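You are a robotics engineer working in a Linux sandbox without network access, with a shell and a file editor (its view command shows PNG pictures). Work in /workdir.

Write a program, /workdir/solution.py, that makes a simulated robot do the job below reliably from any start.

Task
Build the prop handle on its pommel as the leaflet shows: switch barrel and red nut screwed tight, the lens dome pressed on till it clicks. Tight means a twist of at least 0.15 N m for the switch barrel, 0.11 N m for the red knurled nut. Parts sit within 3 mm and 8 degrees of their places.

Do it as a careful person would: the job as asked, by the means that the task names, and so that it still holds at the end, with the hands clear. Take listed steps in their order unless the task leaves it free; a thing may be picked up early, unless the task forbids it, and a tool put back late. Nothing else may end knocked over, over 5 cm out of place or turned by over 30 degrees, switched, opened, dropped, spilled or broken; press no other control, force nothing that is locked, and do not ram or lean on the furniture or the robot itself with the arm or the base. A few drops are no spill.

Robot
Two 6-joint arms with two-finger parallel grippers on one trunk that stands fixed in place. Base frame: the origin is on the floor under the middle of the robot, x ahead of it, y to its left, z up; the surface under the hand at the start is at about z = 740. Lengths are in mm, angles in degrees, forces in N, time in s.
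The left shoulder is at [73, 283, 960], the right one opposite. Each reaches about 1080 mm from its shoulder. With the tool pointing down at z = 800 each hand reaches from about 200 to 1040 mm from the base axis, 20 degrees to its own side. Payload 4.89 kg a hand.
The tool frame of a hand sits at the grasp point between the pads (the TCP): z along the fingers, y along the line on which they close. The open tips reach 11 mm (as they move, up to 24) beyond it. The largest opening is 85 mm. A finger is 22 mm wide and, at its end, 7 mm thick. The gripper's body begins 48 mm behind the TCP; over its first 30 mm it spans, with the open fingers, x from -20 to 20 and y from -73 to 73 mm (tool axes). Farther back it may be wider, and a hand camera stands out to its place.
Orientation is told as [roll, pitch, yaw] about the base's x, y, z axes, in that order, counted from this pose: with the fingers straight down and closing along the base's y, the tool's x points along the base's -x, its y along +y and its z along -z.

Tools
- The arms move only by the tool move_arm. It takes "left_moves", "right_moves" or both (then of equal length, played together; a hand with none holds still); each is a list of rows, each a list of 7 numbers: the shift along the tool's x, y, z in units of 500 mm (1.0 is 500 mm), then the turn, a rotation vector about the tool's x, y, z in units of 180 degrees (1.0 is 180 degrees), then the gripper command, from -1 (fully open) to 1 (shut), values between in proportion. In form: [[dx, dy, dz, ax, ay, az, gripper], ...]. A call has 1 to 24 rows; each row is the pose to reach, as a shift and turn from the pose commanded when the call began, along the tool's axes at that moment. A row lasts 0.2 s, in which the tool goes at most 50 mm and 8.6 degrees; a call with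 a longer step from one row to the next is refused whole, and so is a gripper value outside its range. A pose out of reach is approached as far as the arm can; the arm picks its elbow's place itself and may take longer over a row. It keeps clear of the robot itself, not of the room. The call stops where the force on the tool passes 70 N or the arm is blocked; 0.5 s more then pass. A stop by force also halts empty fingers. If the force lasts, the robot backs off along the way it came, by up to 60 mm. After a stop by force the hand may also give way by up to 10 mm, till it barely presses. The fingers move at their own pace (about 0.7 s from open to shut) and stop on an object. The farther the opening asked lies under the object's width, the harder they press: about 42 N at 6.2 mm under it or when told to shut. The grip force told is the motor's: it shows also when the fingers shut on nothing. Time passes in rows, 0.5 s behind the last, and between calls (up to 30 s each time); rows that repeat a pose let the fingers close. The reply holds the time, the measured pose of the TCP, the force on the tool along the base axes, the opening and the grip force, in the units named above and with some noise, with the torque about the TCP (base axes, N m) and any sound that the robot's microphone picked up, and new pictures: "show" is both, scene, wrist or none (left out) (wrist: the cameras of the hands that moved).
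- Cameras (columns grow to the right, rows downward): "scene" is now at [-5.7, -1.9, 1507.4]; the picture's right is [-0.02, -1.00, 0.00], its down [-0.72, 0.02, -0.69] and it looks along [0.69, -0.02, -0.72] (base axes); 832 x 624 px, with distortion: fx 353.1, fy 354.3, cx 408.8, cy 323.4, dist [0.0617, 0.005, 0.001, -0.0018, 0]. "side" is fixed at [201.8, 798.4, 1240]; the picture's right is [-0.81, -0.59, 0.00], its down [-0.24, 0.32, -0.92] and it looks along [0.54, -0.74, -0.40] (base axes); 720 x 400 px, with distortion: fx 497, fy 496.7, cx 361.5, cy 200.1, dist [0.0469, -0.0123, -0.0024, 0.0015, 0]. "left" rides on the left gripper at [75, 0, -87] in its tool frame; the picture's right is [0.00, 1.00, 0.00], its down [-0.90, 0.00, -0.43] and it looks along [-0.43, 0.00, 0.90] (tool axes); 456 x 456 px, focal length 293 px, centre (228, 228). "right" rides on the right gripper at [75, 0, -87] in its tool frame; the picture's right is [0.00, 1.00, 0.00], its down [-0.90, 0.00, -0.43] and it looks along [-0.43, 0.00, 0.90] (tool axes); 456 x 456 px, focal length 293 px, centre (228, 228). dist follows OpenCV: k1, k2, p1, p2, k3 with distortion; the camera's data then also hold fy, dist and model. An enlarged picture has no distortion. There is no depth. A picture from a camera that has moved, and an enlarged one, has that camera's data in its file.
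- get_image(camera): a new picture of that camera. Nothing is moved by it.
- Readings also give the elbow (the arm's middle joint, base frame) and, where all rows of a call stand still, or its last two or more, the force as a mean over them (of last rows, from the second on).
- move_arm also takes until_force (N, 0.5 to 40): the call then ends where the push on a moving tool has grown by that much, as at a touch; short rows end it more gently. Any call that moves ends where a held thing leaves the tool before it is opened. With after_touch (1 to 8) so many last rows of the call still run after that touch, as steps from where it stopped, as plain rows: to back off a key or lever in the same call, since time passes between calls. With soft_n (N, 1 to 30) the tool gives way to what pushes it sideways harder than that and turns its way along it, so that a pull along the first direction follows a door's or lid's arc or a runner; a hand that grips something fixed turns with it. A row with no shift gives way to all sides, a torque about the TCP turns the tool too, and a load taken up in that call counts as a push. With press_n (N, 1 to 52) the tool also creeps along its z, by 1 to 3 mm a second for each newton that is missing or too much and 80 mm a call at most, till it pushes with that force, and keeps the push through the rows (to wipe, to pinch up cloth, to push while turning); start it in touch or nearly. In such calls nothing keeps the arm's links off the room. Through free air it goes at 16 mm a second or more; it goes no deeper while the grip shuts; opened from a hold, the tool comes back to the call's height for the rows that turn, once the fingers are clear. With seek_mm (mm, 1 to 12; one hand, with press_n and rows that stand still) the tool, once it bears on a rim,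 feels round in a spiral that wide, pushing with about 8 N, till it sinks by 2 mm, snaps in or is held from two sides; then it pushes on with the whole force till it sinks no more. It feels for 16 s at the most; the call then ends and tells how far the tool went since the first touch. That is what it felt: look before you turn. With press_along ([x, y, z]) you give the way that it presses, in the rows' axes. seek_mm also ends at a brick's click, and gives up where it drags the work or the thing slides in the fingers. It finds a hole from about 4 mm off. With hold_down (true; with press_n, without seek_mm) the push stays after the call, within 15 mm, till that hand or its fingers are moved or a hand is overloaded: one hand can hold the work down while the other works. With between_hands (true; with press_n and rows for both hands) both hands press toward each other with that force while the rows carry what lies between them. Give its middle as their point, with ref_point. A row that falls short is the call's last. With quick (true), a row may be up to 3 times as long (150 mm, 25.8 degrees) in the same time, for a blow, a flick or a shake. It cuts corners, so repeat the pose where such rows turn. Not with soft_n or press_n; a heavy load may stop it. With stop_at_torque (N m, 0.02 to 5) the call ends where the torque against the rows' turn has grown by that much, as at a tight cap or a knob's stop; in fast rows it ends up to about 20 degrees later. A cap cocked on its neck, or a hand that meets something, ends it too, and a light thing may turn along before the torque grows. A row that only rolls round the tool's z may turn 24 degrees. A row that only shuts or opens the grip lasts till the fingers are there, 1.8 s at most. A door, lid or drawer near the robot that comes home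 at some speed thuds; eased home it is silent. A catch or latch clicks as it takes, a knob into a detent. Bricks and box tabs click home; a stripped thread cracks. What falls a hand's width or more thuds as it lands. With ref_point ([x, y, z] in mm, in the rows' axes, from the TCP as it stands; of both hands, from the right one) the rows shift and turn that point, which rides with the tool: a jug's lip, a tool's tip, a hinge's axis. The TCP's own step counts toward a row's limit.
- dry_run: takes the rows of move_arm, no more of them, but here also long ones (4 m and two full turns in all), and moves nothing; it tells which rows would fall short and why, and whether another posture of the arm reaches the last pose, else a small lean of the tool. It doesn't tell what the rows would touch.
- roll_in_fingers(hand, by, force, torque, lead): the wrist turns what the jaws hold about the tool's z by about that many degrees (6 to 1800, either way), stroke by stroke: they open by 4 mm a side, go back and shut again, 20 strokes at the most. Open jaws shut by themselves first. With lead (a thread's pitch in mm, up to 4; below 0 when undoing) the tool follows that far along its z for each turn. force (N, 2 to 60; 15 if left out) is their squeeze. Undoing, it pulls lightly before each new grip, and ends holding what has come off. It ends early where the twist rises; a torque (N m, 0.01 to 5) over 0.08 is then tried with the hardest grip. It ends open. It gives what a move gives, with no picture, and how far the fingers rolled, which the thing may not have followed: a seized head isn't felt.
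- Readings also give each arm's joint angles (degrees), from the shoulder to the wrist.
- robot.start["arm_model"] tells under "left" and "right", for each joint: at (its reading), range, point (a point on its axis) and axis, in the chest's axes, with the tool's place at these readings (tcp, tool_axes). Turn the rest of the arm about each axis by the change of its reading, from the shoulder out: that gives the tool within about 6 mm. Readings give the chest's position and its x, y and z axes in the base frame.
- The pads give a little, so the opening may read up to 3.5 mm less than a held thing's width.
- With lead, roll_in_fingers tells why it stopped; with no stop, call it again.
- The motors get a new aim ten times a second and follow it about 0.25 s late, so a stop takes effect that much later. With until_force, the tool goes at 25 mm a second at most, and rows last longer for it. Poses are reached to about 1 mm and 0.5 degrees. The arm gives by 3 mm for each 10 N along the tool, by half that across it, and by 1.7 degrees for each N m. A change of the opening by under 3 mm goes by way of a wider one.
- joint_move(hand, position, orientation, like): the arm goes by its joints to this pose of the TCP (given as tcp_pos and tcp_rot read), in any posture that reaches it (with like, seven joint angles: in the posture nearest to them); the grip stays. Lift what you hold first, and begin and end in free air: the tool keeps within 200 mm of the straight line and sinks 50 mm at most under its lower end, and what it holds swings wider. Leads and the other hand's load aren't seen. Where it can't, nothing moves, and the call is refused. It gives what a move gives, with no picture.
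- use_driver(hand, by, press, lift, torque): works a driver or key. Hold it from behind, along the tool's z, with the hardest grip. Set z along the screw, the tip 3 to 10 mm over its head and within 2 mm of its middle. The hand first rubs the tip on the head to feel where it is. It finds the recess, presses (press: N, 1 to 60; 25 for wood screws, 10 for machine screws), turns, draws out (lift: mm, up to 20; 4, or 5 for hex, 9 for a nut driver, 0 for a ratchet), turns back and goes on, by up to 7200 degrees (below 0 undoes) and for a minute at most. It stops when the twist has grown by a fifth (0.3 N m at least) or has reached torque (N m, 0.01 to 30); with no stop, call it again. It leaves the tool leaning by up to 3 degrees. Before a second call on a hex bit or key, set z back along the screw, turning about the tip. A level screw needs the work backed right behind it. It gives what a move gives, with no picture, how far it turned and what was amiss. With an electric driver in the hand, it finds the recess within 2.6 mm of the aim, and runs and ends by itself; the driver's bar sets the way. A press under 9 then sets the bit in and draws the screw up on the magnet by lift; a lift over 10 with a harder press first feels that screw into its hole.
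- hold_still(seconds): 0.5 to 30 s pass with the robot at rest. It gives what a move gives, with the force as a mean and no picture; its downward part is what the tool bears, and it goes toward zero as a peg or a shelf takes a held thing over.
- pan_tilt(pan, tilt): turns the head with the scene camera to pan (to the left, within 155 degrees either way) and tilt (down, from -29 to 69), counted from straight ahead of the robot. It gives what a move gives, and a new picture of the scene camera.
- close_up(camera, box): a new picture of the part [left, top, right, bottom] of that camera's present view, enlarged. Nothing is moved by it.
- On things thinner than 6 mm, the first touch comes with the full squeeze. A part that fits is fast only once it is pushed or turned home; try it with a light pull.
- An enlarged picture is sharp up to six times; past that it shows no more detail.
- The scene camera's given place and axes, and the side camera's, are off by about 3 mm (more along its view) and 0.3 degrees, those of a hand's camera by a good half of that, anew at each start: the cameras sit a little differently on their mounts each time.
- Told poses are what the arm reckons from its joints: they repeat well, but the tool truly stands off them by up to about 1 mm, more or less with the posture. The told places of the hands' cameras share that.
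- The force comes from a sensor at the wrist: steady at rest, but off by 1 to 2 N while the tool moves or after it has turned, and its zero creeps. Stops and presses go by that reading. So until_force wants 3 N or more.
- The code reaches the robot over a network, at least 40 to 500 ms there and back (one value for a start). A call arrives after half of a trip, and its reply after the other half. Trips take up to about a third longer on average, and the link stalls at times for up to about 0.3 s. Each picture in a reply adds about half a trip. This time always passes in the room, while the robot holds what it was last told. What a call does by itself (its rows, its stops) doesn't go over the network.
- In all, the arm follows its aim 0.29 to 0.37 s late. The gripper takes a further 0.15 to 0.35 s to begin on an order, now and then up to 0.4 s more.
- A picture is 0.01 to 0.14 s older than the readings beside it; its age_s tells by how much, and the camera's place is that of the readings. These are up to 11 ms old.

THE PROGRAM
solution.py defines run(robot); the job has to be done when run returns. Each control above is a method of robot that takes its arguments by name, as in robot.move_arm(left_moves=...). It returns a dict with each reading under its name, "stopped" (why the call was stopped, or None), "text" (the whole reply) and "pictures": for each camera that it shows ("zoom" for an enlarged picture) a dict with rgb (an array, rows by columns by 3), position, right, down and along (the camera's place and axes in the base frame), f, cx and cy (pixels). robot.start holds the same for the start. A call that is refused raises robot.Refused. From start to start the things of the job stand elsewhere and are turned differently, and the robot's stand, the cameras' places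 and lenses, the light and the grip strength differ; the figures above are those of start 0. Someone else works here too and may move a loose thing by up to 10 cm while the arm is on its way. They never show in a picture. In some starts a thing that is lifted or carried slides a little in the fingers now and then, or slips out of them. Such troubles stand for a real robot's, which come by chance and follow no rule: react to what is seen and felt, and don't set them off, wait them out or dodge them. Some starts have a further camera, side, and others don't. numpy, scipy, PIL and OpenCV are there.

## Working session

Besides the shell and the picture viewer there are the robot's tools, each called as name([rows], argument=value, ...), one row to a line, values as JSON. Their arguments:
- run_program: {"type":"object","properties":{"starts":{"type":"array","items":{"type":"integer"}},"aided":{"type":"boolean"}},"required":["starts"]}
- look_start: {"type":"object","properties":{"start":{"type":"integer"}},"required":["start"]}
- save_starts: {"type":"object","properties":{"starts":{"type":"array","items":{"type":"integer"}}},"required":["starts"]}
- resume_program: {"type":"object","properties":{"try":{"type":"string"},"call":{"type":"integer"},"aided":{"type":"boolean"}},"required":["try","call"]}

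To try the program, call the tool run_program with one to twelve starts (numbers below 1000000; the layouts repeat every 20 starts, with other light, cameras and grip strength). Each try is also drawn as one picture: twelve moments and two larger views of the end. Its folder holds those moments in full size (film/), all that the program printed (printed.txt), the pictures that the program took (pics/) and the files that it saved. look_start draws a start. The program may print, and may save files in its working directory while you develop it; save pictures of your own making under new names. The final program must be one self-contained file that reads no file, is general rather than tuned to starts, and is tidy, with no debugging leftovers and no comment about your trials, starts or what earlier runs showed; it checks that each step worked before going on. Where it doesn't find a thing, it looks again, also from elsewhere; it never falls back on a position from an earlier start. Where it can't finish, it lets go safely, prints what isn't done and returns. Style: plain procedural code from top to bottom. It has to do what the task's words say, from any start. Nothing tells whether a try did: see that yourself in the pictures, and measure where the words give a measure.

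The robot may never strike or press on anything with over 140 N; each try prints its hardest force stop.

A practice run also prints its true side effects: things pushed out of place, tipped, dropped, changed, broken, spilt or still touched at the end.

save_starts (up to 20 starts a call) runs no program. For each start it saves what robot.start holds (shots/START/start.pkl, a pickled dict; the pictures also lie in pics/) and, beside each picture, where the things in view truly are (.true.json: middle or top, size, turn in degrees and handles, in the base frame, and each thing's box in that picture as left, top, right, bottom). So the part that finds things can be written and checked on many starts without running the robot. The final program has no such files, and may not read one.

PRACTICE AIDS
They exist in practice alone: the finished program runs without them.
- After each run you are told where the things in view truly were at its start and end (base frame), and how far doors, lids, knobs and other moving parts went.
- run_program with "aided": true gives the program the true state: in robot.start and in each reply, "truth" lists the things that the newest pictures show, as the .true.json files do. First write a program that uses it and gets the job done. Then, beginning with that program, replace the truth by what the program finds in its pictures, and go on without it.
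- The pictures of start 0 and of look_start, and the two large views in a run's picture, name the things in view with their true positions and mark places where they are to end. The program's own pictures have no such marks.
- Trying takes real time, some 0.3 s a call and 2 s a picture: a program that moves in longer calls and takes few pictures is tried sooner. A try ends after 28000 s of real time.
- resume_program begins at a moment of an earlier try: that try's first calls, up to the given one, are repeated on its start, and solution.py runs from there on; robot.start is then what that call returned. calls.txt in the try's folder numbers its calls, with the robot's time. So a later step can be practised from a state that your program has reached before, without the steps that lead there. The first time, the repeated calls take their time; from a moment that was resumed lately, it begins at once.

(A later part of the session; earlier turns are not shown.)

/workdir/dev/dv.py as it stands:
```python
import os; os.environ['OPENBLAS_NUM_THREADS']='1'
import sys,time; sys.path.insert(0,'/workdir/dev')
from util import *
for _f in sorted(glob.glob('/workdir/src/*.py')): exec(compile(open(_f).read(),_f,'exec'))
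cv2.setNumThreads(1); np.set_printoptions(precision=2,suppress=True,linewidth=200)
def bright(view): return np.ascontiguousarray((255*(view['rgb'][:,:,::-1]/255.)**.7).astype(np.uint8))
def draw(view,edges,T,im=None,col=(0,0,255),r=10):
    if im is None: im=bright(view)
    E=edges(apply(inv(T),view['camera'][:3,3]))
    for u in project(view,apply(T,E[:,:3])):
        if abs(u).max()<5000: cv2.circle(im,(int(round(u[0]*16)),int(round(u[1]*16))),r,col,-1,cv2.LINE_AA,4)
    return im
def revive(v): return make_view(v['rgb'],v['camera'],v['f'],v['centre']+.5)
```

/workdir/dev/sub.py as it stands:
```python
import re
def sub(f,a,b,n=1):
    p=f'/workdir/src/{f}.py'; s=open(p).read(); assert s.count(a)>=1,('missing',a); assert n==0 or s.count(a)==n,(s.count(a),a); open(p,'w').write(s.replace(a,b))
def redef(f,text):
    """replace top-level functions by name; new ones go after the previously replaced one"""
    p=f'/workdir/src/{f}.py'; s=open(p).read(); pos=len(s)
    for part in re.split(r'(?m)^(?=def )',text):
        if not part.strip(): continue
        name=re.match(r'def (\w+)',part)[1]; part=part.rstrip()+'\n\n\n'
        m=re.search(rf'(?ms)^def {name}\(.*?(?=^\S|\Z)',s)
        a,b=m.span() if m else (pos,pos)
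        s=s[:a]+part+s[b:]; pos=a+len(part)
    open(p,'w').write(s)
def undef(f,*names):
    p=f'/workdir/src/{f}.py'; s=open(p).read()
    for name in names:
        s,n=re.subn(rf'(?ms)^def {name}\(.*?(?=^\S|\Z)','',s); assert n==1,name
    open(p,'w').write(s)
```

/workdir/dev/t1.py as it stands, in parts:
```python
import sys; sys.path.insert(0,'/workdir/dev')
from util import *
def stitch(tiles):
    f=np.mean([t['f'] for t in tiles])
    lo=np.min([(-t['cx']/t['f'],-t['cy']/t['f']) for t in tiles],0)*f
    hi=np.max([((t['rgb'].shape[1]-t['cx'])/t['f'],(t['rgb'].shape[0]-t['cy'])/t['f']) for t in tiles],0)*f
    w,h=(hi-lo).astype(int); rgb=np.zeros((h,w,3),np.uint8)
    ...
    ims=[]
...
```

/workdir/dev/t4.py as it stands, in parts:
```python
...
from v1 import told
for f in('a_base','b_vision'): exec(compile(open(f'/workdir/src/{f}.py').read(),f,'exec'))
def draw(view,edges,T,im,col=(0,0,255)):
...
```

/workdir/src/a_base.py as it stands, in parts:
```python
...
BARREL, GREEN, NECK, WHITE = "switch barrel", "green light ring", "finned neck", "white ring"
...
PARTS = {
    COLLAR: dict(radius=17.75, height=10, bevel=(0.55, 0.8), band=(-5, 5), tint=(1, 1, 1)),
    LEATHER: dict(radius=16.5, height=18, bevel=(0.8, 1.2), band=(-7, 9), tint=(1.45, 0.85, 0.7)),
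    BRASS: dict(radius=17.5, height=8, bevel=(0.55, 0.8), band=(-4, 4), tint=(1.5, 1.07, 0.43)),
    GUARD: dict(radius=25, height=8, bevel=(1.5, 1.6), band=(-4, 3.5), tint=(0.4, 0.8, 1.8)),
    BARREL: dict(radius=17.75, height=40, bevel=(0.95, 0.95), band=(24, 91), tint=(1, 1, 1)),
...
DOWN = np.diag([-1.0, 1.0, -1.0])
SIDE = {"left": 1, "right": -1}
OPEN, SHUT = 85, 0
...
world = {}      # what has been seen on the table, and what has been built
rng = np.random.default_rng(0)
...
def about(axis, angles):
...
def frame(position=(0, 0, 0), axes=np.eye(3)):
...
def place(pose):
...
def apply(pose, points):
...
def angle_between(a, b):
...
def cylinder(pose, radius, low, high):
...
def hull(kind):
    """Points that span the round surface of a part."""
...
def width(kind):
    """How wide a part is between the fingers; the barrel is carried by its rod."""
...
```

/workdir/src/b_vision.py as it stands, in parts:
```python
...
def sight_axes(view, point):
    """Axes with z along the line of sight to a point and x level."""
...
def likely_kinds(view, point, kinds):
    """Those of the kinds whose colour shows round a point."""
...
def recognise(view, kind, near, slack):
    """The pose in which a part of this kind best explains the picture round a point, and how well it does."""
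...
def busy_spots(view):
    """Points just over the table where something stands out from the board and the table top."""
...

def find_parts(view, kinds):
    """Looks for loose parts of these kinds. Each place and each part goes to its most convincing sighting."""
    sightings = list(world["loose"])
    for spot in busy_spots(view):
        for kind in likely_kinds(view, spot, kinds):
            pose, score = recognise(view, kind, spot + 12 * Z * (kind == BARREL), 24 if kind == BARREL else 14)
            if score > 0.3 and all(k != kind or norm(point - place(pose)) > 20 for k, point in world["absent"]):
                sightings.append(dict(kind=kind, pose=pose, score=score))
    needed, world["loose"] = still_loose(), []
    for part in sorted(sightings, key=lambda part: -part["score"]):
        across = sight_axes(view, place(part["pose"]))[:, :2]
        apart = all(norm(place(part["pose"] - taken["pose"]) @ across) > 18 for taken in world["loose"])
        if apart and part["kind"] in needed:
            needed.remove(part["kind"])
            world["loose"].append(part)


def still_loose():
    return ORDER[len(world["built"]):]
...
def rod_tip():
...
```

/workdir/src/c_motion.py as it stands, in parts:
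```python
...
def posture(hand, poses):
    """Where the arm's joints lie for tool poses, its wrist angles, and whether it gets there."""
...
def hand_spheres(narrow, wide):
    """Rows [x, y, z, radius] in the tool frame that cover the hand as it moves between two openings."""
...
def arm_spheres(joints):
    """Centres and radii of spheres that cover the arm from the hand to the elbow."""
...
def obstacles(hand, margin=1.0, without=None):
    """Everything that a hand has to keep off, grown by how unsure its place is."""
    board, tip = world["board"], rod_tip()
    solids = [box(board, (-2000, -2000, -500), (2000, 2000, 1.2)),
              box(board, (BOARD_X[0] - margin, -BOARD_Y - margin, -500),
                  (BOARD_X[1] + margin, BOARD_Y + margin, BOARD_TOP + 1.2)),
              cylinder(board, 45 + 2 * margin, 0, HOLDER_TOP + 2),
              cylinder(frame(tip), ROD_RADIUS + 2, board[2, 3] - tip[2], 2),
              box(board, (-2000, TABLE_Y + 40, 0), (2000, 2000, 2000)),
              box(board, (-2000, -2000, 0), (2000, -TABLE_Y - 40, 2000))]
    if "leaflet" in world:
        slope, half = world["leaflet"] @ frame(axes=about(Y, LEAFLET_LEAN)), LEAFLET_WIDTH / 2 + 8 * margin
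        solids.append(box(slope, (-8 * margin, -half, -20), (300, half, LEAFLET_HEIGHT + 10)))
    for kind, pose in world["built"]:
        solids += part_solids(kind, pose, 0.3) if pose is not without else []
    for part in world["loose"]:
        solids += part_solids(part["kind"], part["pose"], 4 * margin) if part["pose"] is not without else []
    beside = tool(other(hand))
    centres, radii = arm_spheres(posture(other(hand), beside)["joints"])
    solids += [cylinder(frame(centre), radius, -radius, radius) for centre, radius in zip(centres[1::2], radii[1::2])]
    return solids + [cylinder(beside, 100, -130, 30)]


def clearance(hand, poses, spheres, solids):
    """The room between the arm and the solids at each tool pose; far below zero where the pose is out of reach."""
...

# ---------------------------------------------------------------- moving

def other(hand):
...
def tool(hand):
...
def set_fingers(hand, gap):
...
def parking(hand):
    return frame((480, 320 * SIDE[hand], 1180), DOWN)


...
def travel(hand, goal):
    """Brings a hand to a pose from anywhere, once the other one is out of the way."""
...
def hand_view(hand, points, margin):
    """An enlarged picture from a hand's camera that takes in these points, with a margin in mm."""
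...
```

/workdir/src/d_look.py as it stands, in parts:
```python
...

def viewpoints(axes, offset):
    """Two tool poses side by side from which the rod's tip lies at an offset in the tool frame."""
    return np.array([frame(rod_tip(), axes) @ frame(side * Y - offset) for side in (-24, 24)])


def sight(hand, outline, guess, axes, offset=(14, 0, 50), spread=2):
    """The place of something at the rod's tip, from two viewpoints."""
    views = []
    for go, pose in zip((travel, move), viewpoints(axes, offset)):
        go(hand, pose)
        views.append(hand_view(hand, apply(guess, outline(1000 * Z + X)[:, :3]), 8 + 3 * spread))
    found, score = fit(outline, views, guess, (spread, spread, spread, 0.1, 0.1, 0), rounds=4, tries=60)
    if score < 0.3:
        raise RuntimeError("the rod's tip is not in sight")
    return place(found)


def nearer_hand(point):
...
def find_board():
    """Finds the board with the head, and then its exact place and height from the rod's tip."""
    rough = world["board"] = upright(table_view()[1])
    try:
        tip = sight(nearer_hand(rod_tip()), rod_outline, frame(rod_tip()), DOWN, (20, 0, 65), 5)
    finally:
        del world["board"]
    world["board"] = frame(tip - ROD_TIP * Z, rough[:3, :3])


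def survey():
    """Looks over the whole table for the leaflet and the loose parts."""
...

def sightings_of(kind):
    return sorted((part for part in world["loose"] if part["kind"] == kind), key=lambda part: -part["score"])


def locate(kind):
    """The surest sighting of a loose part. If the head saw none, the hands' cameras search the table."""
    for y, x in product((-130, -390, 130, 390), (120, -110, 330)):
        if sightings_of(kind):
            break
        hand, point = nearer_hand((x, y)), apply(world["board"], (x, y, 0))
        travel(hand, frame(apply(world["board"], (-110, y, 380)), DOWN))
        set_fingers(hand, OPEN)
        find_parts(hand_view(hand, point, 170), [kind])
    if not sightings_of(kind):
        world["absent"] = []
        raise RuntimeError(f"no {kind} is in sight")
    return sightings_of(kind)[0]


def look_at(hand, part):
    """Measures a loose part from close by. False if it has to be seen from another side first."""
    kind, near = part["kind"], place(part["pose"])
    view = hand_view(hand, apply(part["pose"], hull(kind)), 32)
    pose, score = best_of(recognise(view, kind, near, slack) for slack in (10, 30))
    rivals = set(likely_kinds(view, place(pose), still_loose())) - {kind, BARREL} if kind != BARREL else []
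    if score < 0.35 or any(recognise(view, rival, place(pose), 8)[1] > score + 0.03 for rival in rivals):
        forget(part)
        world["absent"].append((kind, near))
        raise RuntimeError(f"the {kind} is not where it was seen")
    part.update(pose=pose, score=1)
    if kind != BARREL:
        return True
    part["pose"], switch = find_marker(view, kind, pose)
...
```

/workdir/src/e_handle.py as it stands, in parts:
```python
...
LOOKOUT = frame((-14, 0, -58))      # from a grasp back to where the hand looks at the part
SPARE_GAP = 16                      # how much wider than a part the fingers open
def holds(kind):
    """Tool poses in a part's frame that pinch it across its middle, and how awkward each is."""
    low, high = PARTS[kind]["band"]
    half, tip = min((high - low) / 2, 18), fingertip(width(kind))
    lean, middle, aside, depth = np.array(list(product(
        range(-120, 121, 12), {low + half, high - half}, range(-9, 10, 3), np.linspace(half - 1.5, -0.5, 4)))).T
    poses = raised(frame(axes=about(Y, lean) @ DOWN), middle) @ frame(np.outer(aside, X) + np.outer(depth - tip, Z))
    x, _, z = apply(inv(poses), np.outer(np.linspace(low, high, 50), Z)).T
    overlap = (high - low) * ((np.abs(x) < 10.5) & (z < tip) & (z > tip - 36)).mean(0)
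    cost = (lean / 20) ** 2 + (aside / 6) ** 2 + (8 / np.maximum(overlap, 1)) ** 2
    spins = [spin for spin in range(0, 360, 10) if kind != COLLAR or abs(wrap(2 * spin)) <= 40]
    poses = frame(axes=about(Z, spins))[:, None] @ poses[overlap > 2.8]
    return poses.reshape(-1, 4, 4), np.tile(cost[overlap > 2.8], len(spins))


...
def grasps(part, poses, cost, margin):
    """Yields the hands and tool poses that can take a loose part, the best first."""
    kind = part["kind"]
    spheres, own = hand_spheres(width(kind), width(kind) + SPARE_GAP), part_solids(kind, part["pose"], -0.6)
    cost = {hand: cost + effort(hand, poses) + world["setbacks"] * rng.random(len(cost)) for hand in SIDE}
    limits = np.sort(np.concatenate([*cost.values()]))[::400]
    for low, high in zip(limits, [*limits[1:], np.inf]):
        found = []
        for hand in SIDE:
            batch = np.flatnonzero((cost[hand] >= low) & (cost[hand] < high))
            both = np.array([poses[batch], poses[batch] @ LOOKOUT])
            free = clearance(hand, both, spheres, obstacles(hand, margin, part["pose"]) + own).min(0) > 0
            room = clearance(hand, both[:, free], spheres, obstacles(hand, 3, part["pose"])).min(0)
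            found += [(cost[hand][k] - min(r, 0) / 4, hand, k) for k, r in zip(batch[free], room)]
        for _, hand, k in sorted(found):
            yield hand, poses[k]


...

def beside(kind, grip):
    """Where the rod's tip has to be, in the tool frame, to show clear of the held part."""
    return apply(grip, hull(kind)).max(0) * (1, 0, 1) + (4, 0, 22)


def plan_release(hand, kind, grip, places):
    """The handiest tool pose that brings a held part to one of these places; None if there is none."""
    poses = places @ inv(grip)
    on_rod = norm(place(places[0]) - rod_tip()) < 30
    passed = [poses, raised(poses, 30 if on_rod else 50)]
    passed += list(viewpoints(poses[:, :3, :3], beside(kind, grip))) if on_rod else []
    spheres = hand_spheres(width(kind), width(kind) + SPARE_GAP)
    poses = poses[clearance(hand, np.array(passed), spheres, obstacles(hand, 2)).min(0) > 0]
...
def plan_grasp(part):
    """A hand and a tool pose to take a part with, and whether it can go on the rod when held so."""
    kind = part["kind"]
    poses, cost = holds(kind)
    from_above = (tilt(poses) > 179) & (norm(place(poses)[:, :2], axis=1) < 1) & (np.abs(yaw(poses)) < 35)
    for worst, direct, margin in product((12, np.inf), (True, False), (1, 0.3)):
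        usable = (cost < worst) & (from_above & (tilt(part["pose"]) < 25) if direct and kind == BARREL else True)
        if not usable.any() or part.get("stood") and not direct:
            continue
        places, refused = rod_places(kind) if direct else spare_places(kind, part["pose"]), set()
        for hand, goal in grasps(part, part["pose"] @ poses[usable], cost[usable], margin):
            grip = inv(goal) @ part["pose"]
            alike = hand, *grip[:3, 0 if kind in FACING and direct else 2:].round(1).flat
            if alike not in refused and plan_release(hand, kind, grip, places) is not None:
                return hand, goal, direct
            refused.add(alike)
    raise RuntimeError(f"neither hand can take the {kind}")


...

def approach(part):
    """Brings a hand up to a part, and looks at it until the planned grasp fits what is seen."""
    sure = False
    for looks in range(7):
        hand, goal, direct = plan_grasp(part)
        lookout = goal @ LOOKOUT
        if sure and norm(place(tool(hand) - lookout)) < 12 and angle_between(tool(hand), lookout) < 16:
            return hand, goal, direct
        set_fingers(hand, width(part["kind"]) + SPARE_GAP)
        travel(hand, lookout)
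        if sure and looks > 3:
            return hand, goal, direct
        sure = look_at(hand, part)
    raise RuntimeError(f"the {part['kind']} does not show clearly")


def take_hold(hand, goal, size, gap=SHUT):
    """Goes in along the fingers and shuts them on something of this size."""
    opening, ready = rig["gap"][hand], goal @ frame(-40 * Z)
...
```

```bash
    return True


def start_thread(hand):
    """Gives the held barrel its first turn under a light push, so that it stays on the rod."""
    play(hand, [tool(hand)] * 4, press_n=6)
    pose = tool(hand)
    wind(hand, pose, place(pose @ rig["held"][hand][1]), 0, 165 - wrist_roll(hand, pose), 8, press_n=6)


def twist(hand, centre):
    """The torque on the tool about the rod, against a clockwise turn."""
    lever = place(tool(hand)) - centre
    return (reading(hand, "ft_torque") + np.cross(lever / 1000, reading(hand, "contact_force")))[2]


def tighten(hand, pose, centre, sweep):
    """Turns what lies between the open fingers in small steps until it is tight, as the torque on letting go shows."""
    opening, angle = rig["gap"][hand], 8
    wind(hand, pose, centre, 0, angle, 4)
    while angle < sweep:
        rest = twist(hand, centre)
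        set_fingers(hand, SHUT)
        for angle in range(angle + 2, sweep + 2, 2):
            wind(hand, pose, centre, angle - 2, angle, 2)
            if twist(hand, centre) - rest > TIGHT + 0.05:
                break
        held = twist(hand, centre)
        set_fingers(hand, opening)
        if held - twist(hand, centre) > TIGHT:
            return True
    return False


def run_down(hand, kind):
    """Spins the barrel or the nut down its thread from above. The open fingers stay round it; returns their pose."""
    if kind == BARREL:
        centre, squeeze = sight(hand, rod_outline, frame(rod_tip() + 2 * Z), DOWN) - 10 * Z, SHUT
    else:
        nut = sight(hand, partial(part_outline, NUT), raised(world["built"][-1][1], 4), DOWN, (24, 0, 45), 3)
        centre, squeeze = nut + (fingertip(width(NUT)) - 2.5) * Z, width(NUT) - 3
    pose = frame(centre, DOWN)
    pose = swung(pose, centre, wrist_roll(hand, pose))
    set_fingers(hand, width(kind) + 10)
    move(hand, raised(pose, 45))
    if feel(hand, pose) > 2.5:
        raise RuntimeError(f"the fingers do not get round the {kind}")
    for _ in range(TURNS[kind] + 2):
        wind(hand, pose, centre, wrist_roll(hand, tool(hand)), -160, 23)
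        set_fingers(hand, squeeze)
        if not holding(hand, width(kind)):
            raise RuntimeError(f"the fingers have lost the {kind}")
        free = wind(hand, pose, centre, -160, 160, 15, PITCH, stop_at_torque=0.08)
        pose = raised(pose, -(wrist_roll(hand, tool(hand)) + 160) * PITCH / 360)
        set_fingers(hand, width(kind) + 10)
        if not free:
            break
    wind(hand, pose, centre, wrist_roll(hand, tool(hand)), 0, 23)
    return pose


def reach_in(sweep):
    """Leans a hand in beside the rod, with its open fingers round the newest part and clear of its lug or switch."""
    kind, pose = world["built"][-1]
    size = 2 * PARTS[kind]["radius"]
    spin, lean = np.array(list(product((0, 15, -15, 180, 165, 195), (-30, 30, -42, 42)))).T
    goals = pose @ frame(axes=about(Z, spin) @ about(Y, lean) @ DOWN)
    goals = goals @ frame((PARTS[kind]["height"] / 3 - 3 - fingertip(size)) * Z)
    passed = np.array([goals @ frame(-90 * Z), *(swung(goals, place(pose), -a) for a in (0, sweep / 2, sweep))])
    options = []
    for hand in SIDE:
        room = clearance(hand, passed, hand_spheres(size, size + SPARE_GAP), obstacles(hand, 2, pose)).min(0)
        options += [(cost, hand, k) for k, cost in enumerate(effort(hand, goals)) if room[k] > 1]
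    if not options:
        raise RuntimeError(f"neither hand gets at the {kind}")
    _, hand, k = min(options)
    set_fingers(hand, size + SPARE_GAP)
    travel(hand, passed[0, k])
    if feel(hand, goals[k], 5) > 2.5:
        draw_back(hand)
        raise RuntimeError(f"the fingers do not get round the {kind}")
    return hand, goals[k]


def draw_back(hand):
    move(hand, tool(hand) @ frame(-90 * Z), 25)


def screw_tight(kind):
    for _ in range(4):
        hand = nearer_hand(rod_tip())
        pose = run_down(hand, kind)
        tight = kind == NUT and tighten(hand, pose, place(pose), 70)
        move(hand, raised(tool(hand), 50), 25)
        seated = inspect(hand)
        if kind == BARREL:
            hand, pose = reach_in(50)
            tight = tighten(hand, pose, place(seated), 50)
            draw_back(hand)
        if tight:
            return
    raise RuntimeError(f"the {kind} does not get tight")


def aim_lug(hand):
    """Checks the collar's lug, and turns the collar where it points astray."""
    for _ in range(3):
        pose = inspect(hand)
        error = wrap(yaw(pose) - FACING[COLLAR])
        if abs(error) < 3.5:
            return
        hand, goal = reach_in(error)
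        set_fingers(hand, SHUT)
        wind(hand, goal, place(pose), 0, error, 3)
        set_fingers(hand, width(COLLAR) + SPARE_GAP)
        draw_back(hand)
    raise RuntimeError("the collar's lug points astray")


def press_dome():
    """Presses on the dome with the shut fingertips, harder each time, until it clicks."""
    hand, pose = nearer_hand(rod_tip()), world["built"][-1][1]
    top = sight(hand, partial(part_outline, DOME), raised(pose, 2), DOWN, (22, 0, 52)) + PARTS[DOME]["height"] / 2 * Z
    touch = frame(top + fingertip(SHUT) * Z, DOWN)
    set_fingers(hand, SHUT)
    move(hand, raised(touch, 8), 15)
    feel(hand, raised(touch, -4), 1.5, 5)
    for force in (20, 30, 40, 50):
        play(hand, [tool(hand)] * 6, press_n=force)
        clicked = any(sound in rig["reply"]["text"].partition("heard")[2] for sound in ("snap", "click"))
        if clicked:
            break
    move(hand, raised(touch, 20), 10)
    if not clicked:
        raise RuntimeError("the lens dome did not click")


E
cat > ../src/g_run.py <<'E'
# ---------------------------------------------------------------- the job

def build(kind):
    """Puts the next part on, unless it is on already, and makes sure that it sits as it should."""
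    hand = nearer_hand(rod_tip())
    if len(world["built"]) == world["done"]:
        hand = fetch(kind)
        thread_on(hand)
    if kind in TURNS:
        screw_tight(kind)
    elif kind == COLLAR:
        aim_lug(hand)
    elif kind == DOME:
        press_dome()
    else:
        inspect(hand)


def clear_hands():
    """Puts back what a hand still holds, opens the fingers and takes both hands out of the way."""
    for hand, (kind, grip, origin) in list(rig["held"].items()):
        if reading(hand, "finger_gap") > 3:
            put_down(hand, origin)
            continue
        if norm((place(tool(hand) @ grip) - rod_tip())[:2]) < 8 and kind not in LEAD_IN:
            enter_built(kind)
        let_go(hand)
    for hand in SIDE:
        if reading(hand, "gripper_force") > 5:
            set_fingers(hand, min(reading(hand, "finger_gap") + SPARE_GAP, OPEN))
        park(hand)


def run(robot):
    rig.update(robot=robot, reply=robot.start, gap=dict.fromkeys(SIDE, OPEN), lens={}, held={})
    world.clear()
    world.update(built=[], loose=[], absent=[], done=0, setbacks=0)
    surveyed = False
    while world["done"] < len(ORDER) and world["setbacks"] < 8:
        try:
            if "board" not in world:
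                for hand in SIDE:
                    calibrate(hand)
                    move(hand, parking(hand))
                    calibrate(hand)
                find_board()
            if not surveyed:
                clear_hands()
                survey()
                surveyed = True
            build(ORDER[world["done"]])
            world.update(absent=[], done=world["done"] + 1, setbacks=0)
        except (RuntimeError, robot.Refused) as trouble:
            print(f"At the {ORDER[world['done']]}: {trouble}.")
            world["setbacks"] += 1
            surveyed = False
    try:
        if "board" in world:
            clear_hands()
    except (RuntimeError, robot.Refused) as trouble:
        print(f"The hands are not clear: {trouble}.")
    missing = ORDER[world["done"]:]
    print("Not done: " + ", ".join(missing) + "." if missing else "The prop handle is built.")
E
cat > trace.py <<'E'


import pickle as _pk, traceback as _tb, time as _time, sys as _sys
np.set_printoptions(precision=2, suppress=True, linewidth=220)
cv2.setNumThreads(1)
_T = dict(depth=0, n=0, t=0, pics=0)
def _out(*a):
    if 'f' not in _T: _T['f'] = open('trace.txt', 'w'); _T['p'] = open('data.pkl', 'wb')
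    print(f"{_T['n']:4d} {_T['t']:6.1f}", ' ' * _T['depth'], *a, file=_T['f'], flush=True)
def _s(v):
    if isinstance(v, np.ndarray):
        if v.shape == (4, 4): return f"<{v[0,3]:.1f} {v[1,3]:.1f} {v[2,3]:.1f} t{min(tilt(v),180-tilt(v)):.1f}{'v' if tilt(v)>90 else ''} y{yaw(v):.0f}>"
        return str(v.round(2)) if v.size <= 3 else '..'
    if isinstance(v, dict): return f"#{v.get('id')}" if 'rgb' in v else _s([v.get(k) for k in ('kind', 'pose', 'score')])
    if isinstance(v, (list, tuple)): return '(' + ' '.join(_s(x) for x in v[:6]) + ')'
    if isinstance(v, (float, np.floating)): return f'{v:.2f}'
    if callable(v): return '.'
    return str(v)
def _slim(v):
    if isinstance(v, dict) and 'rgb' in v: return {k: v.get(k) for k in ('id', 'camera', 'f', 'centre')}
    if isinstance(v, list): return [_slim(x) for x in v]
    return None if callable(v) else v
def _wrap(name, before=False, quiet=False):
    f = globals()[name]
    def g(*a, **k):
        if _T.get('quiet'): return f(*a, **k)
        if before: _out(name, *map(_s, a))
        _T['depth'] += 1; _T['quiet'] = quiet; t0 = _time.process_time()
        try: r = f(*a, **k)
        except Exception as e:
            if not hasattr(e, 'told'): e.told = 1; _out('!!', name, repr(e)[:300])
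            raise
        finally: _T['depth'] -= 1; _T['quiet'] = False
        if name in ('hand_view', 'scene_view'):
            r['id'] = _T['n']; cv2.imwrite(f"v{_T['n']:04d}.png", r['rgb'][:, :, ::-1]); _pk.dump(('view', _T['n'], _slim(r), dict(world)), _T['p']); _T['p'].flush()
            return r
        if name in ('fit', 'recognise', 'find_marker'): _pk.dump((name, _T['n'], _sys._getframe(1).f_code.co_name, [_slim(x) for x in a], k, r), _T['p']); _T['p'].flush()
        if name == 'fit': _out('fit', _s(a[1]), _s(r), 'd', _s(place(r[0] - a[2])))
        elif name == 'feel': _out('feel', _s(r), _s(tool(a[0])), 'err', _s(place(tool(a[0]) - a[1])), 'F', reading(a[0], 'contact_force'))
        elif name == 'set_fingers':
            if reading(a[0], 'gripper_force') > 3: _out('grip', reading(a[0], 'finger_gap'), reading(a[0], 'gripper_force'), 'F', reading(a[0], 'contact_force'))
        elif name == 'find_parts': _out('parts', *[f"{p['kind'][:3]}{place(p['pose'])[:2].round().astype(int).tolist()}t{tilt(p['pose']):.0f}:{p['score']:.2f}" for p in world['loose']])
        elif name == 'plan_grasp': _out('plan', _s(r), 'grip', _s(inv(r[1]) @ a[0]['pose']), posture(r[0], r[1])['angles'].round(), f'{_time.process_time()-t0:.1f}s')
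        elif name == 'wind':
            if abs(a[4] - a[3]) > 8 and k: _out('wind', r, _s(tool(a[0])), 'F', reading(a[0], 'contact_force'), reading(a[0], 'ft_torque')[2])
        elif name == 'twist': _T.setdefault('tw', []).append(round(float(r), 2))
        elif name == 'tighten': _out('tighten', r, _T.pop('tw'))
        elif not before: _out(name, *map(_s, a[:2]), '->', _s(r))
        return r
    globals()[name] = g
for _n in 'build survey pick put_down line_up thread_on look_in_hand inspect run_down reach_in press_dome clear_hands'.split(): _wrap(_n, True)
for _n in 'fit recognise find_marker find_parts plan_grasp'.split(): _wrap(_n, quiet=True)
for _n in 'hand_view scene_view feel set_fingers wind twist tighten'.split(): _wrap(_n)
class _Robot:
    def __init__(s, r): s._r = r; s.start = r.start; s.Refused = r.Refused
    def __getattr__(s, n):
        def f(**kw):
            try: r = getattr(s._r, n)(**kw)
            finally: _T['n'] += 1
            _T['t'] = r.get('t', _T['t'])
            if n == 'move_arm':
                extra = [l[:150] for l in r['text'].split('\n') if l.strip() and not l.startswith(('t:', 'left_', 'right_', 'chest', 'head', 'right joints', 'left joints')) and 'as much as was asked' not in l and 'torque grew' not in l]
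                if extra: _out('>>', *extra)
                if 'press_n' in kw:
                    h = 'left' if 'left_moves' in kw else 'right'; _out('press', kw['press_n'], kw.get('seek_mm', ''), r[h + '_tcp_pos'], r[h + '_contact_force'])
            return r
        return f
_build = build
def build(kind):
    _out('state'); _pk.dump(({k: v for k, v in rig.items() if k not in ('robot', 'reply')}, world), open(f"state{_T['n']}.pkl", 'wb'))
    return _build(kind)
_run = run
def run(robot):
    _out('start')
    try:
        if _RESUME:
            r, w = _pk.load(open(_RESUME, 'rb')); _T['n'] = int(_RESUME.split('state')[-1][:-4]); robot = _Robot(robot)
            rig.update(r, robot=robot, reply=robot.hold_still(seconds=.5)); world.update(w)
            for _ in range(_STEPS):
                if world['done'] < 16: build(ORDER[world['done']]); world['done'] += 1
            clear_hands()
        else: _run(_Robot(robot))
    except Exception:
        _out(_tb.format_exc()); print('CRASH')
    _out('end')
E
cat > make.py <<'E'
import sys,glob
s=''.join(open(f).read().rstrip()+'\n\n\n' for f in sorted(glob.glob('/workdir/src/*.py'))).rstrip()+'\n'
if sys.argv[1:]!=['final']:
    s+=f"\n_RESUME={('/workdir/runs/'+sys.argv[1]+'.pkl') if sys.argv[1:] else None!r}; _STEPS={sys.argv[2] if sys.argv[2:] else 16}\n"+open('/workdir/dev/trace.py').read()
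open('/workdir/solution.py','w').write(s)
compile(s,'s','exec')
E
mv trace.py tracer.py; sed -i 's/trace.py/tracer.py/' make.py; python make.py; python -m pyflakes ../solution.py 2>&1 | head
cat > t7.py <<'E'
from dv import *
from t1 import stitch
from lib0 import rough_holder
def fake(hand,T):
    rig['reply'][hand+'_tcp_pos']=place(T); rig['reply'][hand+'_tcp_rot']=Rotation.from_matrix(T[:3,:3]@DOWN).as_euler('xyz',degrees=True); rig['reply'][hand+'_finger_gap']=50
def setup(s):
    f=f'/tmp/world{s}.pkl'
    if not os.path.exists(f):
        sh=[c for _,_,c in shots(f'010_start{s}')]; c=stitch(sh[1:-2]); H=wood_spot(sh[0])
        H0=np.array([round((H[0]-637)/50)*50+637.5,round((H[1]+2)/50)*50-2,740])
        v=make_view(c['rgb'],told_camera(c),c['f'],(c['cx'],c['cy']))
        T,sc=fit(board_outline,[v],frame(H),(10,10,4,.3,.3,1.5),rounds=5,tries=120); print('board',H-H0,place(T)-H0,sc)
        world.clear(); world.update(board=frame(H0,about(Z,yaw(T))),built=[],loose=[],absent=[],setbacks=0); v['camera']=world['board']@inv(T)@v['camera']
        E=lines(leaflet_corners()*(.4,1,.4),4)
        L,ls=best_of([fit(lambda e:E,[v],frame(H0+[185,y,0]),[20,25,0,0,0,5],rounds=5) for y in range(-150,151,50)]); world['leaflet']=L; print('leaflet',place(L)-H0,ls)
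        find_parts(v,ORDER); pickle.dump(world,open(f,'wb'))
    world.clear(); world.update(pickle.load(open(f,'rb')))
    rig.update(reply={},held={})
    for h in SIDE: fake(h,parking(h))
if __name__=='__main__':
  for s in map(int,sys.argv[1:]):
    setup(s); print('start',s,place(world['board']))
    for kind in ORDER:
        for rep in range(2):
            part=sightings_of(kind)[0]; t0=time.time()
            try:
                hand,goal,direct=plan_grasp(part); dt=time.time()-t0
                fake(other(hand),parking(other(hand))); r1=route(hand,goal@LOOKOUT)
                grip=inv(goal)@part['pose']; fake(hand,raised(goal,45)); forget(part); rig['held'][hand]=(kind,grip,goal)
                rel=plan_release(hand,kind,grip,rod_places(kind) if direct else spare_places(kind))
                r2=route(hand,viewpoints(rel[:3,:3],beside(kind,grip))[0] if direct else raised(rel,45)); rig['held'].clear(); fake(hand,raised(rel,50))
            except RuntimeError as e: print('   FAIL',kind,e,place(part['pose']),tilt(part['pose'])); forget(part); rig['held'].clear(); break
            if tilt(grip)<179 or not direct or dt>1: print('  ',kind,hand,direct,'part',place(part['pose']).round(),round(tilt(part['pose'])),'lean',round(np.degrees(np.arctan2(grip[0,2],-grip[2,2]))),place(grip).round(1),posture(hand,goal)['angles'].round(),posture(hand,rel)['angles'].round(),len(r1),len(r2),'%.1fs'%dt)
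            if direct: break
            world['loose'].append(dict(kind=kind,pose=raised(rel@grip,-4),score=2,stood=True))
        enter_built(kind)
E
(python t7.py 0 2 4 6 7 > /tmp/a.txt 2>&1 &  python t7.py 8 9 12 17 19 > /tmp/b.txt 2>&1; wait); cat /tmp/a.txt /tmp/b.txt
```

```text
python3.13: No module named pyflakes
board [2.5 6.  0. ] [3.95 3.84 1.  ] 0.8327492576532028
leaflet [168.67  84.16   0.  ] 0.9417103152529399
start 0 [787.5  -2.  740. ]
   belt collar left True part [606. 354. 751.] 20 lean 12 [-3.   0.  19.7] [ 6.  9.  3. 28.] [ -18.    4.  -11. -108.] 1 2 0.0s
   blue guard right False part [1037. -242.  744.] 0 lean -24 [ 8.9  0.  19.4] [ 2. 24.  2. -5.] [27. 24.  1. -2.] 1 2 1.5s
   green light ring right True part [888. -94. 754.] 41 lean -48 [ 3.   0.  21.5] [  7.   6.  19. -10.] [ 15.  45.  18. -17.] 2 2 0.3s
board [-1.5  2.   0. ] [-0.54  0.28 -1.23] 0.8957732653475687
leaflet [172.93  68.23   0.  ] 0.9088362893717162
start 2 [687.5 -52.  740. ]
   switch barrel left False part [ 761. -209.  771.] 0 lean -12 [15.2  0.  79.5] [-33.  12.  -3.  12.] [-31.  12.  -2.   9.] 1 1 0.2s
   FAIL green light ring the left arm has no free way [ 480.39 -298.57  744.5 ] 0.0
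   FAIL finned neck the left arm has no free way [ 577.53 -430.8   747.  ] 0.0
   white ring right False part [ 689. -115.  755.] 0 lean -24 [ 6.   0.  23.3] [  6.   2.  24. -85.] [ 14.   2.  24. -86.] 1 2 3.8s
board [2.5 0.  0. ] [ 8.02 -1.81 -3.85] 0.8120303907155028
leaflet [188.4   -1.72   0.  ] 0.9322087430221325
start 4 [ 687.5 -102.   740. ]
   FAIL blue guard the left arm has no free way [ 627.55 -400.03  755.  ] 0.0
   switch barrel right False part [ 823. -260.  762.] 75 lean -60 [36.4 -0.  29.1] [ -2. -16.  12. -10.] [17. 59. 11. -7.] 1 2 0.7s
   green light ring right True part [ 735. -152.  756.] 0 lean -12 [-0.   0.  22.7] [   7.   -3.   12. -102.] [ 11.  -2.  12. -99.] 2 2 0.3s
board [-3.5 -4.   0. ] [-5.27 -4.81  3.93] 0.7977765893760599
leaflet [185.96 -46.45   0.  ] 0.9089385807426317
start 6 [637.5  48.  740. ]
   brass spacer left True part [748.   1. 750.] 22 lean -12 [ 3.   0.  20.7] [-21. -10.  -3. -20.] [-22.  12.   3. -12.] 2 2 0.1s
   blue guard left True part [ 738. -314.  753.] 23 lean -48 [-0.2  0.  18.6] [-41.  26.   4.   4.] [-22.  48.   2.  -1.] 1 1 1.5s
   green light ring left True part [748. -76. 751.] 23 lean -12 [-0.  -0.  21.5] [-24. -10.  -9.   2.] [-22.  12.   0.  -2.] 2 2 0.1s
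   FAIL white ring the left arm has no free way [ 542.11 -311.01  755.  ] 0.0
   FAIL red knurled nut the left arm has no free way [ 489.26 -309.09  757.  ] 0.0
   lens dome left True part [461. 123. 759.] 35 lean 12 [ 7.  -0.  18.4] [-28.  19.  14. -49.] [-18.  -9.  -7. -38.] 1 2 0.2s
board [2.5 2.  0. ] [-2.3   0.51  4.75] 0.7920238745779675
leaflet [187.52  88.98   0.  ] 0.9445973816399668
start 7 [737.5  48.  740. ]
   leather grip ring left True part [631. 109. 760.] 0 lean 12 [-0.2  0.  17.9] [-13.  -9.  -8. -44.] [-16.  -8.  -9. -45.] 2 2 0.1s
   green light ring left True part [ 553. -283.  754.] 39 lean 12 [ 3.   0.  21.5] [-50.  24.  15.  -1.] [-16.  -8.  -9. -45.] 2 2 0.1s
   finned neck left True part [ 815. -276.  758.] 0 lean -36 [ 6.   0.  19.8] [-38.  35.  11. -15.] [-23.  34.  13. -19.] 2 1 1.1s
   FAIL white ring the left arm has no free way [ 627.98 -351.52  744.  ] 0.0
   FAIL flared emitter neither hand can take the flared emitter [839.59  77.06 760.04] 138.9609816341489
board [-7.5  8.   0. ] [-3.47  6.74 -1.37] 0.7819074693718414
leaflet [182.67  -4.94   0.  ] 0.8960851421203779
start 8 [737.5  -2.  740. ]
   brass spacer left True part [837. -29. 754.] 43 lean -60 [ 6.   0.  20.7] [-27.   6.  21. -38.] [-36.  44.  46. -36.] 2 2 0.4s
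   switch barrel left False part [866.  36. 765.] 60 lean -60 [30.4  0.  34.8] [-12.   2. -16.  -2.] [-21.  59. -17.  10.] 1 2 0.7s
   finned neck left True part [ 713. -259.  758.] 0 lean -12 [ 0.   0.  19.8] [-38.  12.  -0.   2.] [-22.  12.   1.  -2.] 2 1 0.1s
   white ring left True part [ 671. -339.  755.] 0 lean -24 [ 6.   0.  23.3] [-43.  24.  -1.   2.] [-23.  24.   1.  -2.] 1 1 0.5s
   flared emitter left True part [ 786. -286.  760.] 0 lean -36 [ 2.2  0.  21.6] [-39.  34.  11. -16.] [-25.  35.   9. -12.] 2 1 1.0s
   red knurled nut left True part [678. -17. 757.] 0 lean -12 [ 0.   0.  22.7] [-28.  10.   7. -36.] [-25.  10.   7. -34.] 2 2 0.1s
board [4.5 0.  0. ] [ 2.38 -0.65  4.72] 0.8886700486050679
leaflet [203.15 -19.29   0.  ] 0.83353776754169
start 9 [ 637.5 -102.   740. ]
   FAIL belt collar neither hand can take the belt collar [ 789.16 -481.16  757.72] 89.49513132013159
   FAIL leather grip ring the right arm has no free way [478.93 287.94 749.  ] 0.0
   lens dome right True part [ 722. -217.  764.] 52 lean 12 [ 7.  -0.  17.4] [ 12.  37. -18.  23.] [ 16. -12.   3.  15.] 2 2 0.1s
board [ 6.5 -4.   0. ] [-0.93 -6.12  7.75] 0.7947798600502565
leaflet [190.43 -84.96   0.  ] 0.9428639073291721
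start 12 [737.5  48.  740. ]
   belt collar left True part [552. 232. 750.] 18 lean -12 [ 0.   0.  22.3] [-8. 30.  3. -4.] [-23.  -1.  12. -93.] 1 2 0.0s
   brass spacer left True part [731. 414. 752.] 31 lean -12 [ 3.   0.  20.7] [ 19.  -4. -19. -57.] [-21.   9.   8. -41.] 1 2 0.1s
   blue guard left True part [849. -81. 751.] 18 lean -24 [ 2.9  0.  19.4] [-24.   7.  -1. -16.] [-20.  24.   4.  -9.] 2 1 0.2s
   switch barrel left False part [ 558. -264.  771.] 0 lean 12 [-8.7  0.  66.2] [-41.  -5. -11. -63.] [-18.  -6. -10. -58.] 1 1 1.4s
   green light ring left True part [ 769. -346.  744.] 0 lean -36 [ 9.  -0.  21.5] [-39.  36.  -3.   4.] [-18.  36.  -1.   1.] 2 1 1.3s
   finned neck left True part [ 640. -304.  758.] 0 lean -12 [-0.   0.  19.8] [-43.  12.  -1.   3.] [-19.  12.  -0.   1.] 1 1 0.2s
   flared emitter left True part [768. -62. 760.] 0 lean -12 [ 0.8  0.  22.2] [-25.  12.  -0.   2.] [-19.  12.  -0.   1.] 2 2 0.1s
   FAIL red knurled nut the left arm has no free way [ 858.62 -244.6   746.  ] 0.0
board [ 2.5 -4.   0. ] [ 2.05 -5.72  0.54] 0.7518341822121728
leaflet [175.65  26.2    0.  ] 0.9341991552540772
start 17 [737.5  48.  740. ]
   leather grip ring left True part [615. 419. 755.] 28 lean 12 [-0.2  0.  22.6] [ 21. -17. -15.  65.] [-22.  -8.   9.  48.] 1 2 0.1s
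   brass spacer left True part [556. 320. 753.] 38 lean 12 [-0.   0.  21.7] [ 5. 25. -2.  1.] [-19. -12.   0.   1.] 1 2 0.1s
   leather grip ring left True part [848. 318. 755.] 26 lean -12 [ 0.2  0.  20.2] [  2. -14.   2.  -2.] [-19.  12.  -0.   1.] 1 2 0.1s
   blue guard left True part [ 651. -326.  751.] 17 lean -24 [-0.1  0.  20.3] [-45.  11.   6.  14.] [-17.  23.  -5.  12.] 2 1 0.7s
   flared emitter left True part [823.  29. 760.] 0 lean -24 [ 1.5  0.  22. ] [-11.   1. -24.  88.] [-11.   0. -24.  89.] 2 2 0.2s
   red knurled nut right False part [ 909. -238.  746.] 0 lean -12 [ 3.  0. 21.] [ 3. 12.  0. -2.] [30. 12.  0. -0.] 1 1 3.4s
board [12.5  2.   0. ] [ 3.04 -0.43 10.83] 0.7959831180087822
leaflet [158.29   0.33   0.  ] 0.9150697799392186
start 19 [687.5  48.  740. ]
   brass spacer left True part [505. -20. 751.] 26 lean -24 [ 0.  -0.  20.7] [-30.  11.  -6. 113.] [-12.   5. -23.  77.] 1 1 0.2s
   switch barrel left False part [ 471. -262.  758.] 89 lean -24 [29.7 -0.  86.1] [-70.  37.  58. 131.] [-16.  15. -19.  52.] 2 2 0.4s
   white ring left True part [ 610. -324.  750.] 25 lean -36 [ 3.   0.  21.3] [-43.   8.  -8.  45.] [-13.  30. -21.  32.] 1 1 0.7s
   flared emitter left True part [ 739. -278.  760.] 0 lean -24 [ 1.5  0.  22. ] [-36.  23.  -5.  12.] [-18.  24.  -5.  11.] 2 2 0.3s
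   red knurled nut left True part [783. -29. 757.] 0 lean 12 [ 3.   0.  22.7] [-20.  -9.  -7. -38.] [-17. -10.  -7. -37.] 2 2 0.1s
   lens dome right False part [692. -11. 760.] 0 lean -36 [ 3.2  0.  21. ] [ 11.   1.  36. -88.] [ 19.   6.  36. -80.] 1 2 6.6s
```

```bash
cd /workdir/dev && python - <<'E'
from sub import *
sub('c_motion','''    beside = tool(other(hand))
    centres, radii = arm_spheres(posture(other(hand), beside)["joints"])''','''    parked = parking(other(hand))
    centres, radii = arm_spheres(posture(other(hand), parked)["joints"])''')
sub('c_motion','cylinder(beside, 100','cylinder(parked, 100')
sub('c_motion','SIDE[hand], 1180)','SIDE[hand], 1290)')
redef('d_look','''
def viewpoints(axes, offset):
    """Two tool poses, leaning back a little, that have the rod's tip at an offset to the one side and to the other."""
    at_tip = frame(rod_tip(), about(Y, -6) @ axes)
    return np.array([at_tip @ frame(np.multiply(offset, (-1, side, -1))) for side in (1, -1)])
''')
sub('d_look','offset=(14, 0, 50)','offset=(12, 28, 50)')
sub('d_look','(20, 0, 65)','(16, 30, 65)')
sub('f_fasten','(24, 0, 45)','(20, 28, 55)')
sub('f_fasten','(22, 0, 52)','(16, 28, 55)')
redef('e_handle','''
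def beside(kind, grip):
    """Where the rod's tip has to be, in the tool frame, to show clear of the held part."""
    return 10, PARTS[kind]["radius"] + 12, max(apply(grip, hull(kind))[:, 2].max(), 25) + 20

def effort(hand, poses):
    """How far the hand has to go to each pose, and how awkward the arm is there."""
    angles, now = posture(hand, poses)["angles"], tool(hand)
    heading, pitch, swing, roll = angles.T
    journey = norm(angles - posture(hand, now)["angles"], axis=1) / 80 + norm(place(poses - now), axis=1) / 900
    return journey + (heading / 45) ** 2 + (np.hypot(pitch, swing) / 45) ** 4 + (roll / 130) ** 2
''')
s=open('../src/e_handle.py').read()
import re
m=re.search(r'(?ms)^def effort\(.*?(?=^\S)',s); open('../src/e_handle.py','w').write(s.replace(m[0],''))
sub('c_motion','# ---------------------------------------------------------------- moving',m[0]+'# ---------------------------------------------------------------- moving')
sub('e_handle','cost = (lean / 20) ** 2 + (aside / 6) ** 2 + (8 / np.maximum(overlap, 1)) ** 2','cost = np.abs(lean) / (25 if kind == BARREL else 12) + (aside / 6) ** 2 + (8 / np.maximum(overlap, 1)) ** 2')
sub('e_handle','product((12, np.inf)','product((4, 10, np.inf)')
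sub('e_handle','''    cost = {hand: cost + effort(hand, poses) + world["setbacks"] * rng.random(len(cost)) for hand in SIDE}
''','''    hands = [hand for hand in SIDE if part["pose"][1, 3] * SIDE[hand] > -220]
    cost = {hand: cost + effort(hand, poses) + world["setbacks"] * rng.random(len(cost)) for hand in hands}
''')
sub('e_handle','''        for hand in SIDE:
            batch''','''        for hand in hands:
            batch''')
sub('e_handle','''    raise RuntimeError(f"neither hand can take the {kind}")
''','''    return None
''')
sub('e_handle','''whether it can go on the rod when held so."""''','''whether it can go on the rod when held so; or None."""''')
redef('e_handle','''
def approach(part):
    """Brings a hand up to a part, and looks at it until the planned grasp fits what is seen."""
    sure = False
    for looks in range(7):
        plan = plan_grasp(part)
        if not plan and looks > 1:
            break
        hand, lookout = (plan[0], plan[1] @ LOOKOUT) if plan else vantage(place(part["pose"]), 130 + 40 * looks)
        set_fingers(hand, width(part["kind"]) + SPARE_GAP)
        there = norm(place(tool(hand) - lookout)) < 12 and angle_between(tool(hand), lookout) < 16
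        if not (sure and there):
            travel(hand, lookout)
        if plan and sure and (there or looks > 3):
            return plan
        sure = look_at(hand, part)
    raise RuntimeError(f"neither hand can take the {part['kind']}")
''')
redef('d_look','''
def sightings_of(kind):
    return sorted((part for part in world["loose"] if part["kind"] == kind), key=lambda part: -part["score"])

def vantage(point, least):
    """A hand, and a free pose from which it sees a point from at least so far away."""
    spin, lean, back = np.array(list(product(range(0, 360, 30), (0, -20, -40), (least, least + 120)))).T
    poses = frame(point, about(Z, spin) @ about(Y, lean) @ DOWN) @ frame(np.outer(-back, Z))
    options = []
    for hand in SIDE:
        free = clearance(hand, poses, hand_spheres(SHUT, OPEN), obstacles(hand)) > 15
        options += [(cost, hand, k) for k, cost in enumerate(effort(hand, poses) + back / 100) if free[k]]
    _, hand, k = min(options, default=(0, nearer_hand(point), None))
    return hand, parking(hand) if k is None else poses[k]

def locate(kind):
    """The surest sighting of a loose part. If there is none, the head looks again, and then the hands search."""
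    if not sightings_of(kind):
        survey()
    for y, x in product((-130, -390, 130, 390), (120, -110, 330)):
        if sightings_of(kind):
            break
        point = apply(world["board"], (x, y, 0))
        hand, lookout = vantage(point, 300)
        set_fingers(hand, OPEN)
        travel(hand, lookout)
        find_parts(hand_view(hand, point, 170), [kind])
    if not sightings_of(kind):
        world["absent"] = []
        raise RuntimeError(f"no {kind} is in sight")
    return sightings_of(kind)[0]
''')
redef('b_vision','''
def find_parts(view, kinds):
    """Looks for loose parts of these kinds. Each place and each part goes to its most convincing sighting."""
    fresh = []
    for spot in busy_spots(view):
        for kind in likely_kinds(view, spot, kinds):
            pose, score = recognise(view, kind, spot + 12 * Z * (kind == BARREL), 24 if kind == BARREL else 14)
            if score > 0.3 and all(k != kind or norm(point - place(pose)) > 20 for k, point in world["absent"]):
                fresh.append(dict(kind=kind, pose=pose, score=score))
    known, world["loose"] = world["loose"], []
    for sightings, wanted in ((fresh + known, still_loose()), (fresh, [kind for kind in kinds if kind != BARREL])):
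        for part in sorted(sightings, key=lambda part: -part["score"]):
            across = sight_axes(view, place(part["pose"]))[:, :2]
            apart = all(norm(place(part["pose"] - taken["pose"]) @ across) > 18 for taken in world["loose"])
            if apart and part["kind"] in wanted:
                wanted.remove(part["kind"])
                world["loose"].append(part)
''')
E
rm /tmp/world*.pkl; sed -i "s/print('start',s,place(world\['board'\]))/print('start',s,place(world['board']),[(p['kind'],place(p['pose']).round().tolist(),round(float(p['score']),2)) for p in world['loose'][16:]])/; s/; print('board'.*//; s/; print('leaflet'.*//" t7.py
(python t7.py 0 2 4 6 7 > /tmp/a.txt 2>&1 &  python t7.py 8 9 12 17 19 > /tmp/b.txt 2>&1; wait); cat /tmp/a.txt /tmp/b.txt
```

```text
start 0 [787.5  -2.  740. ] []
   belt collar left True part [606. 354. 751.] 20 lean 12 [-3.   0.  19.7] [ 6.  9.  3. 28.] [ -18.    4.  -11. -108.] 1 2 0.1s
   blue guard right True part [1037. -242.  744.] 0 lean -24 [ 8.9  0.  19.4] [ 2. 24.  2. -5.] [ 19.  24.   4. -10.] 1 2 0.2s
   green light ring right True part [888. -94. 754.] 41 lean -48 [ 6.  -0.  20.3] [10.  8. 11. -0.] [18. 47.  9. -8.] 1 2 0.6s
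start 2 [687.5 -52.  740. ] [('belt collar', [851.0, -232.0, 758.0], 0.38)]
start 4 [ 687.5 -102.   740. ] [('belt collar', [805.0, -262.0, 751.0], 0.35)]
   switch barrel right False part [ 823. -260.  762.] 75 lean -60 [33.4  0.  29.1] [  1. -15.   4.  -3.] [17. 59. 11. -7.] 1 2 0.0s
start 6 [637.5  48.  740. ] []
   brass spacer left True part [748.   1. 750.] 22 lean -12 [ 3.   0.  20.7] [-21. -10.  -3. -20.] [-22.  12.   3. -12.] 1 2 0.0s
start 7 [737.5  48.  740. ] []
   leather grip ring left True part [631. 109. 760.] 0 lean 12 [-0.2  0.  17.9] [-14. -10.  -7. -35.] [-16. -10.  -7. -36.] 2 2 0.1s
   green light ring right True part [ 553. -283.  754.] 39 lean 12 [ 3.  -0.  21.5] [  6.  26. -11.  49.] [22. -6. 11. 61.] 2 2 0.1s
Traceback (most recent call last):
  File "/workdir/dev/t7.py", line 27, in <module>
    hand,goal,direct=plan_grasp(part); dt=time.time()-t0
    ^^^^^^^^^^^^^^^^
TypeError: cannot unpack non-iterable NoneType object
start 8 [737.5  -2.  740. ] [('finned neck', [845.0, 35.0, 756.0], 0.33)]
   brass spacer right True part [837. -29. 754.] 43 lean -36 [ 6.  -0.  21.7] [ 12.  -7.  18. -11.] [ 18.  34.  13. -18.] 1 2 0.5s
   switch barrel right False part [866.  36. 765.] 60 lean -72 [39.9  0.  32.4] [19. 15.  7. 15.] [ 40.  67. -38.  15.] 1 3 0.1s
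   red knurled nut right True part [678. -17. 757.] 0 lean -12 [ 0.   0.  22.7] [23. 12. -1.  4.] [22. 12. -0.  2.] 2 2 0.1s
start 9 [ 637.5 -102.   740. ] [('belt collar', [739.0, 224.0, 756.0], 0.48)]
Traceback (most recent call last):
  File "/workdir/dev/t7.py", line 27, in <module>
    hand,goal,direct=plan_grasp(part); dt=time.time()-t0
    ^^^^^^^^^^^^^^^^
TypeError: cannot unpack non-iterable NoneType object
```

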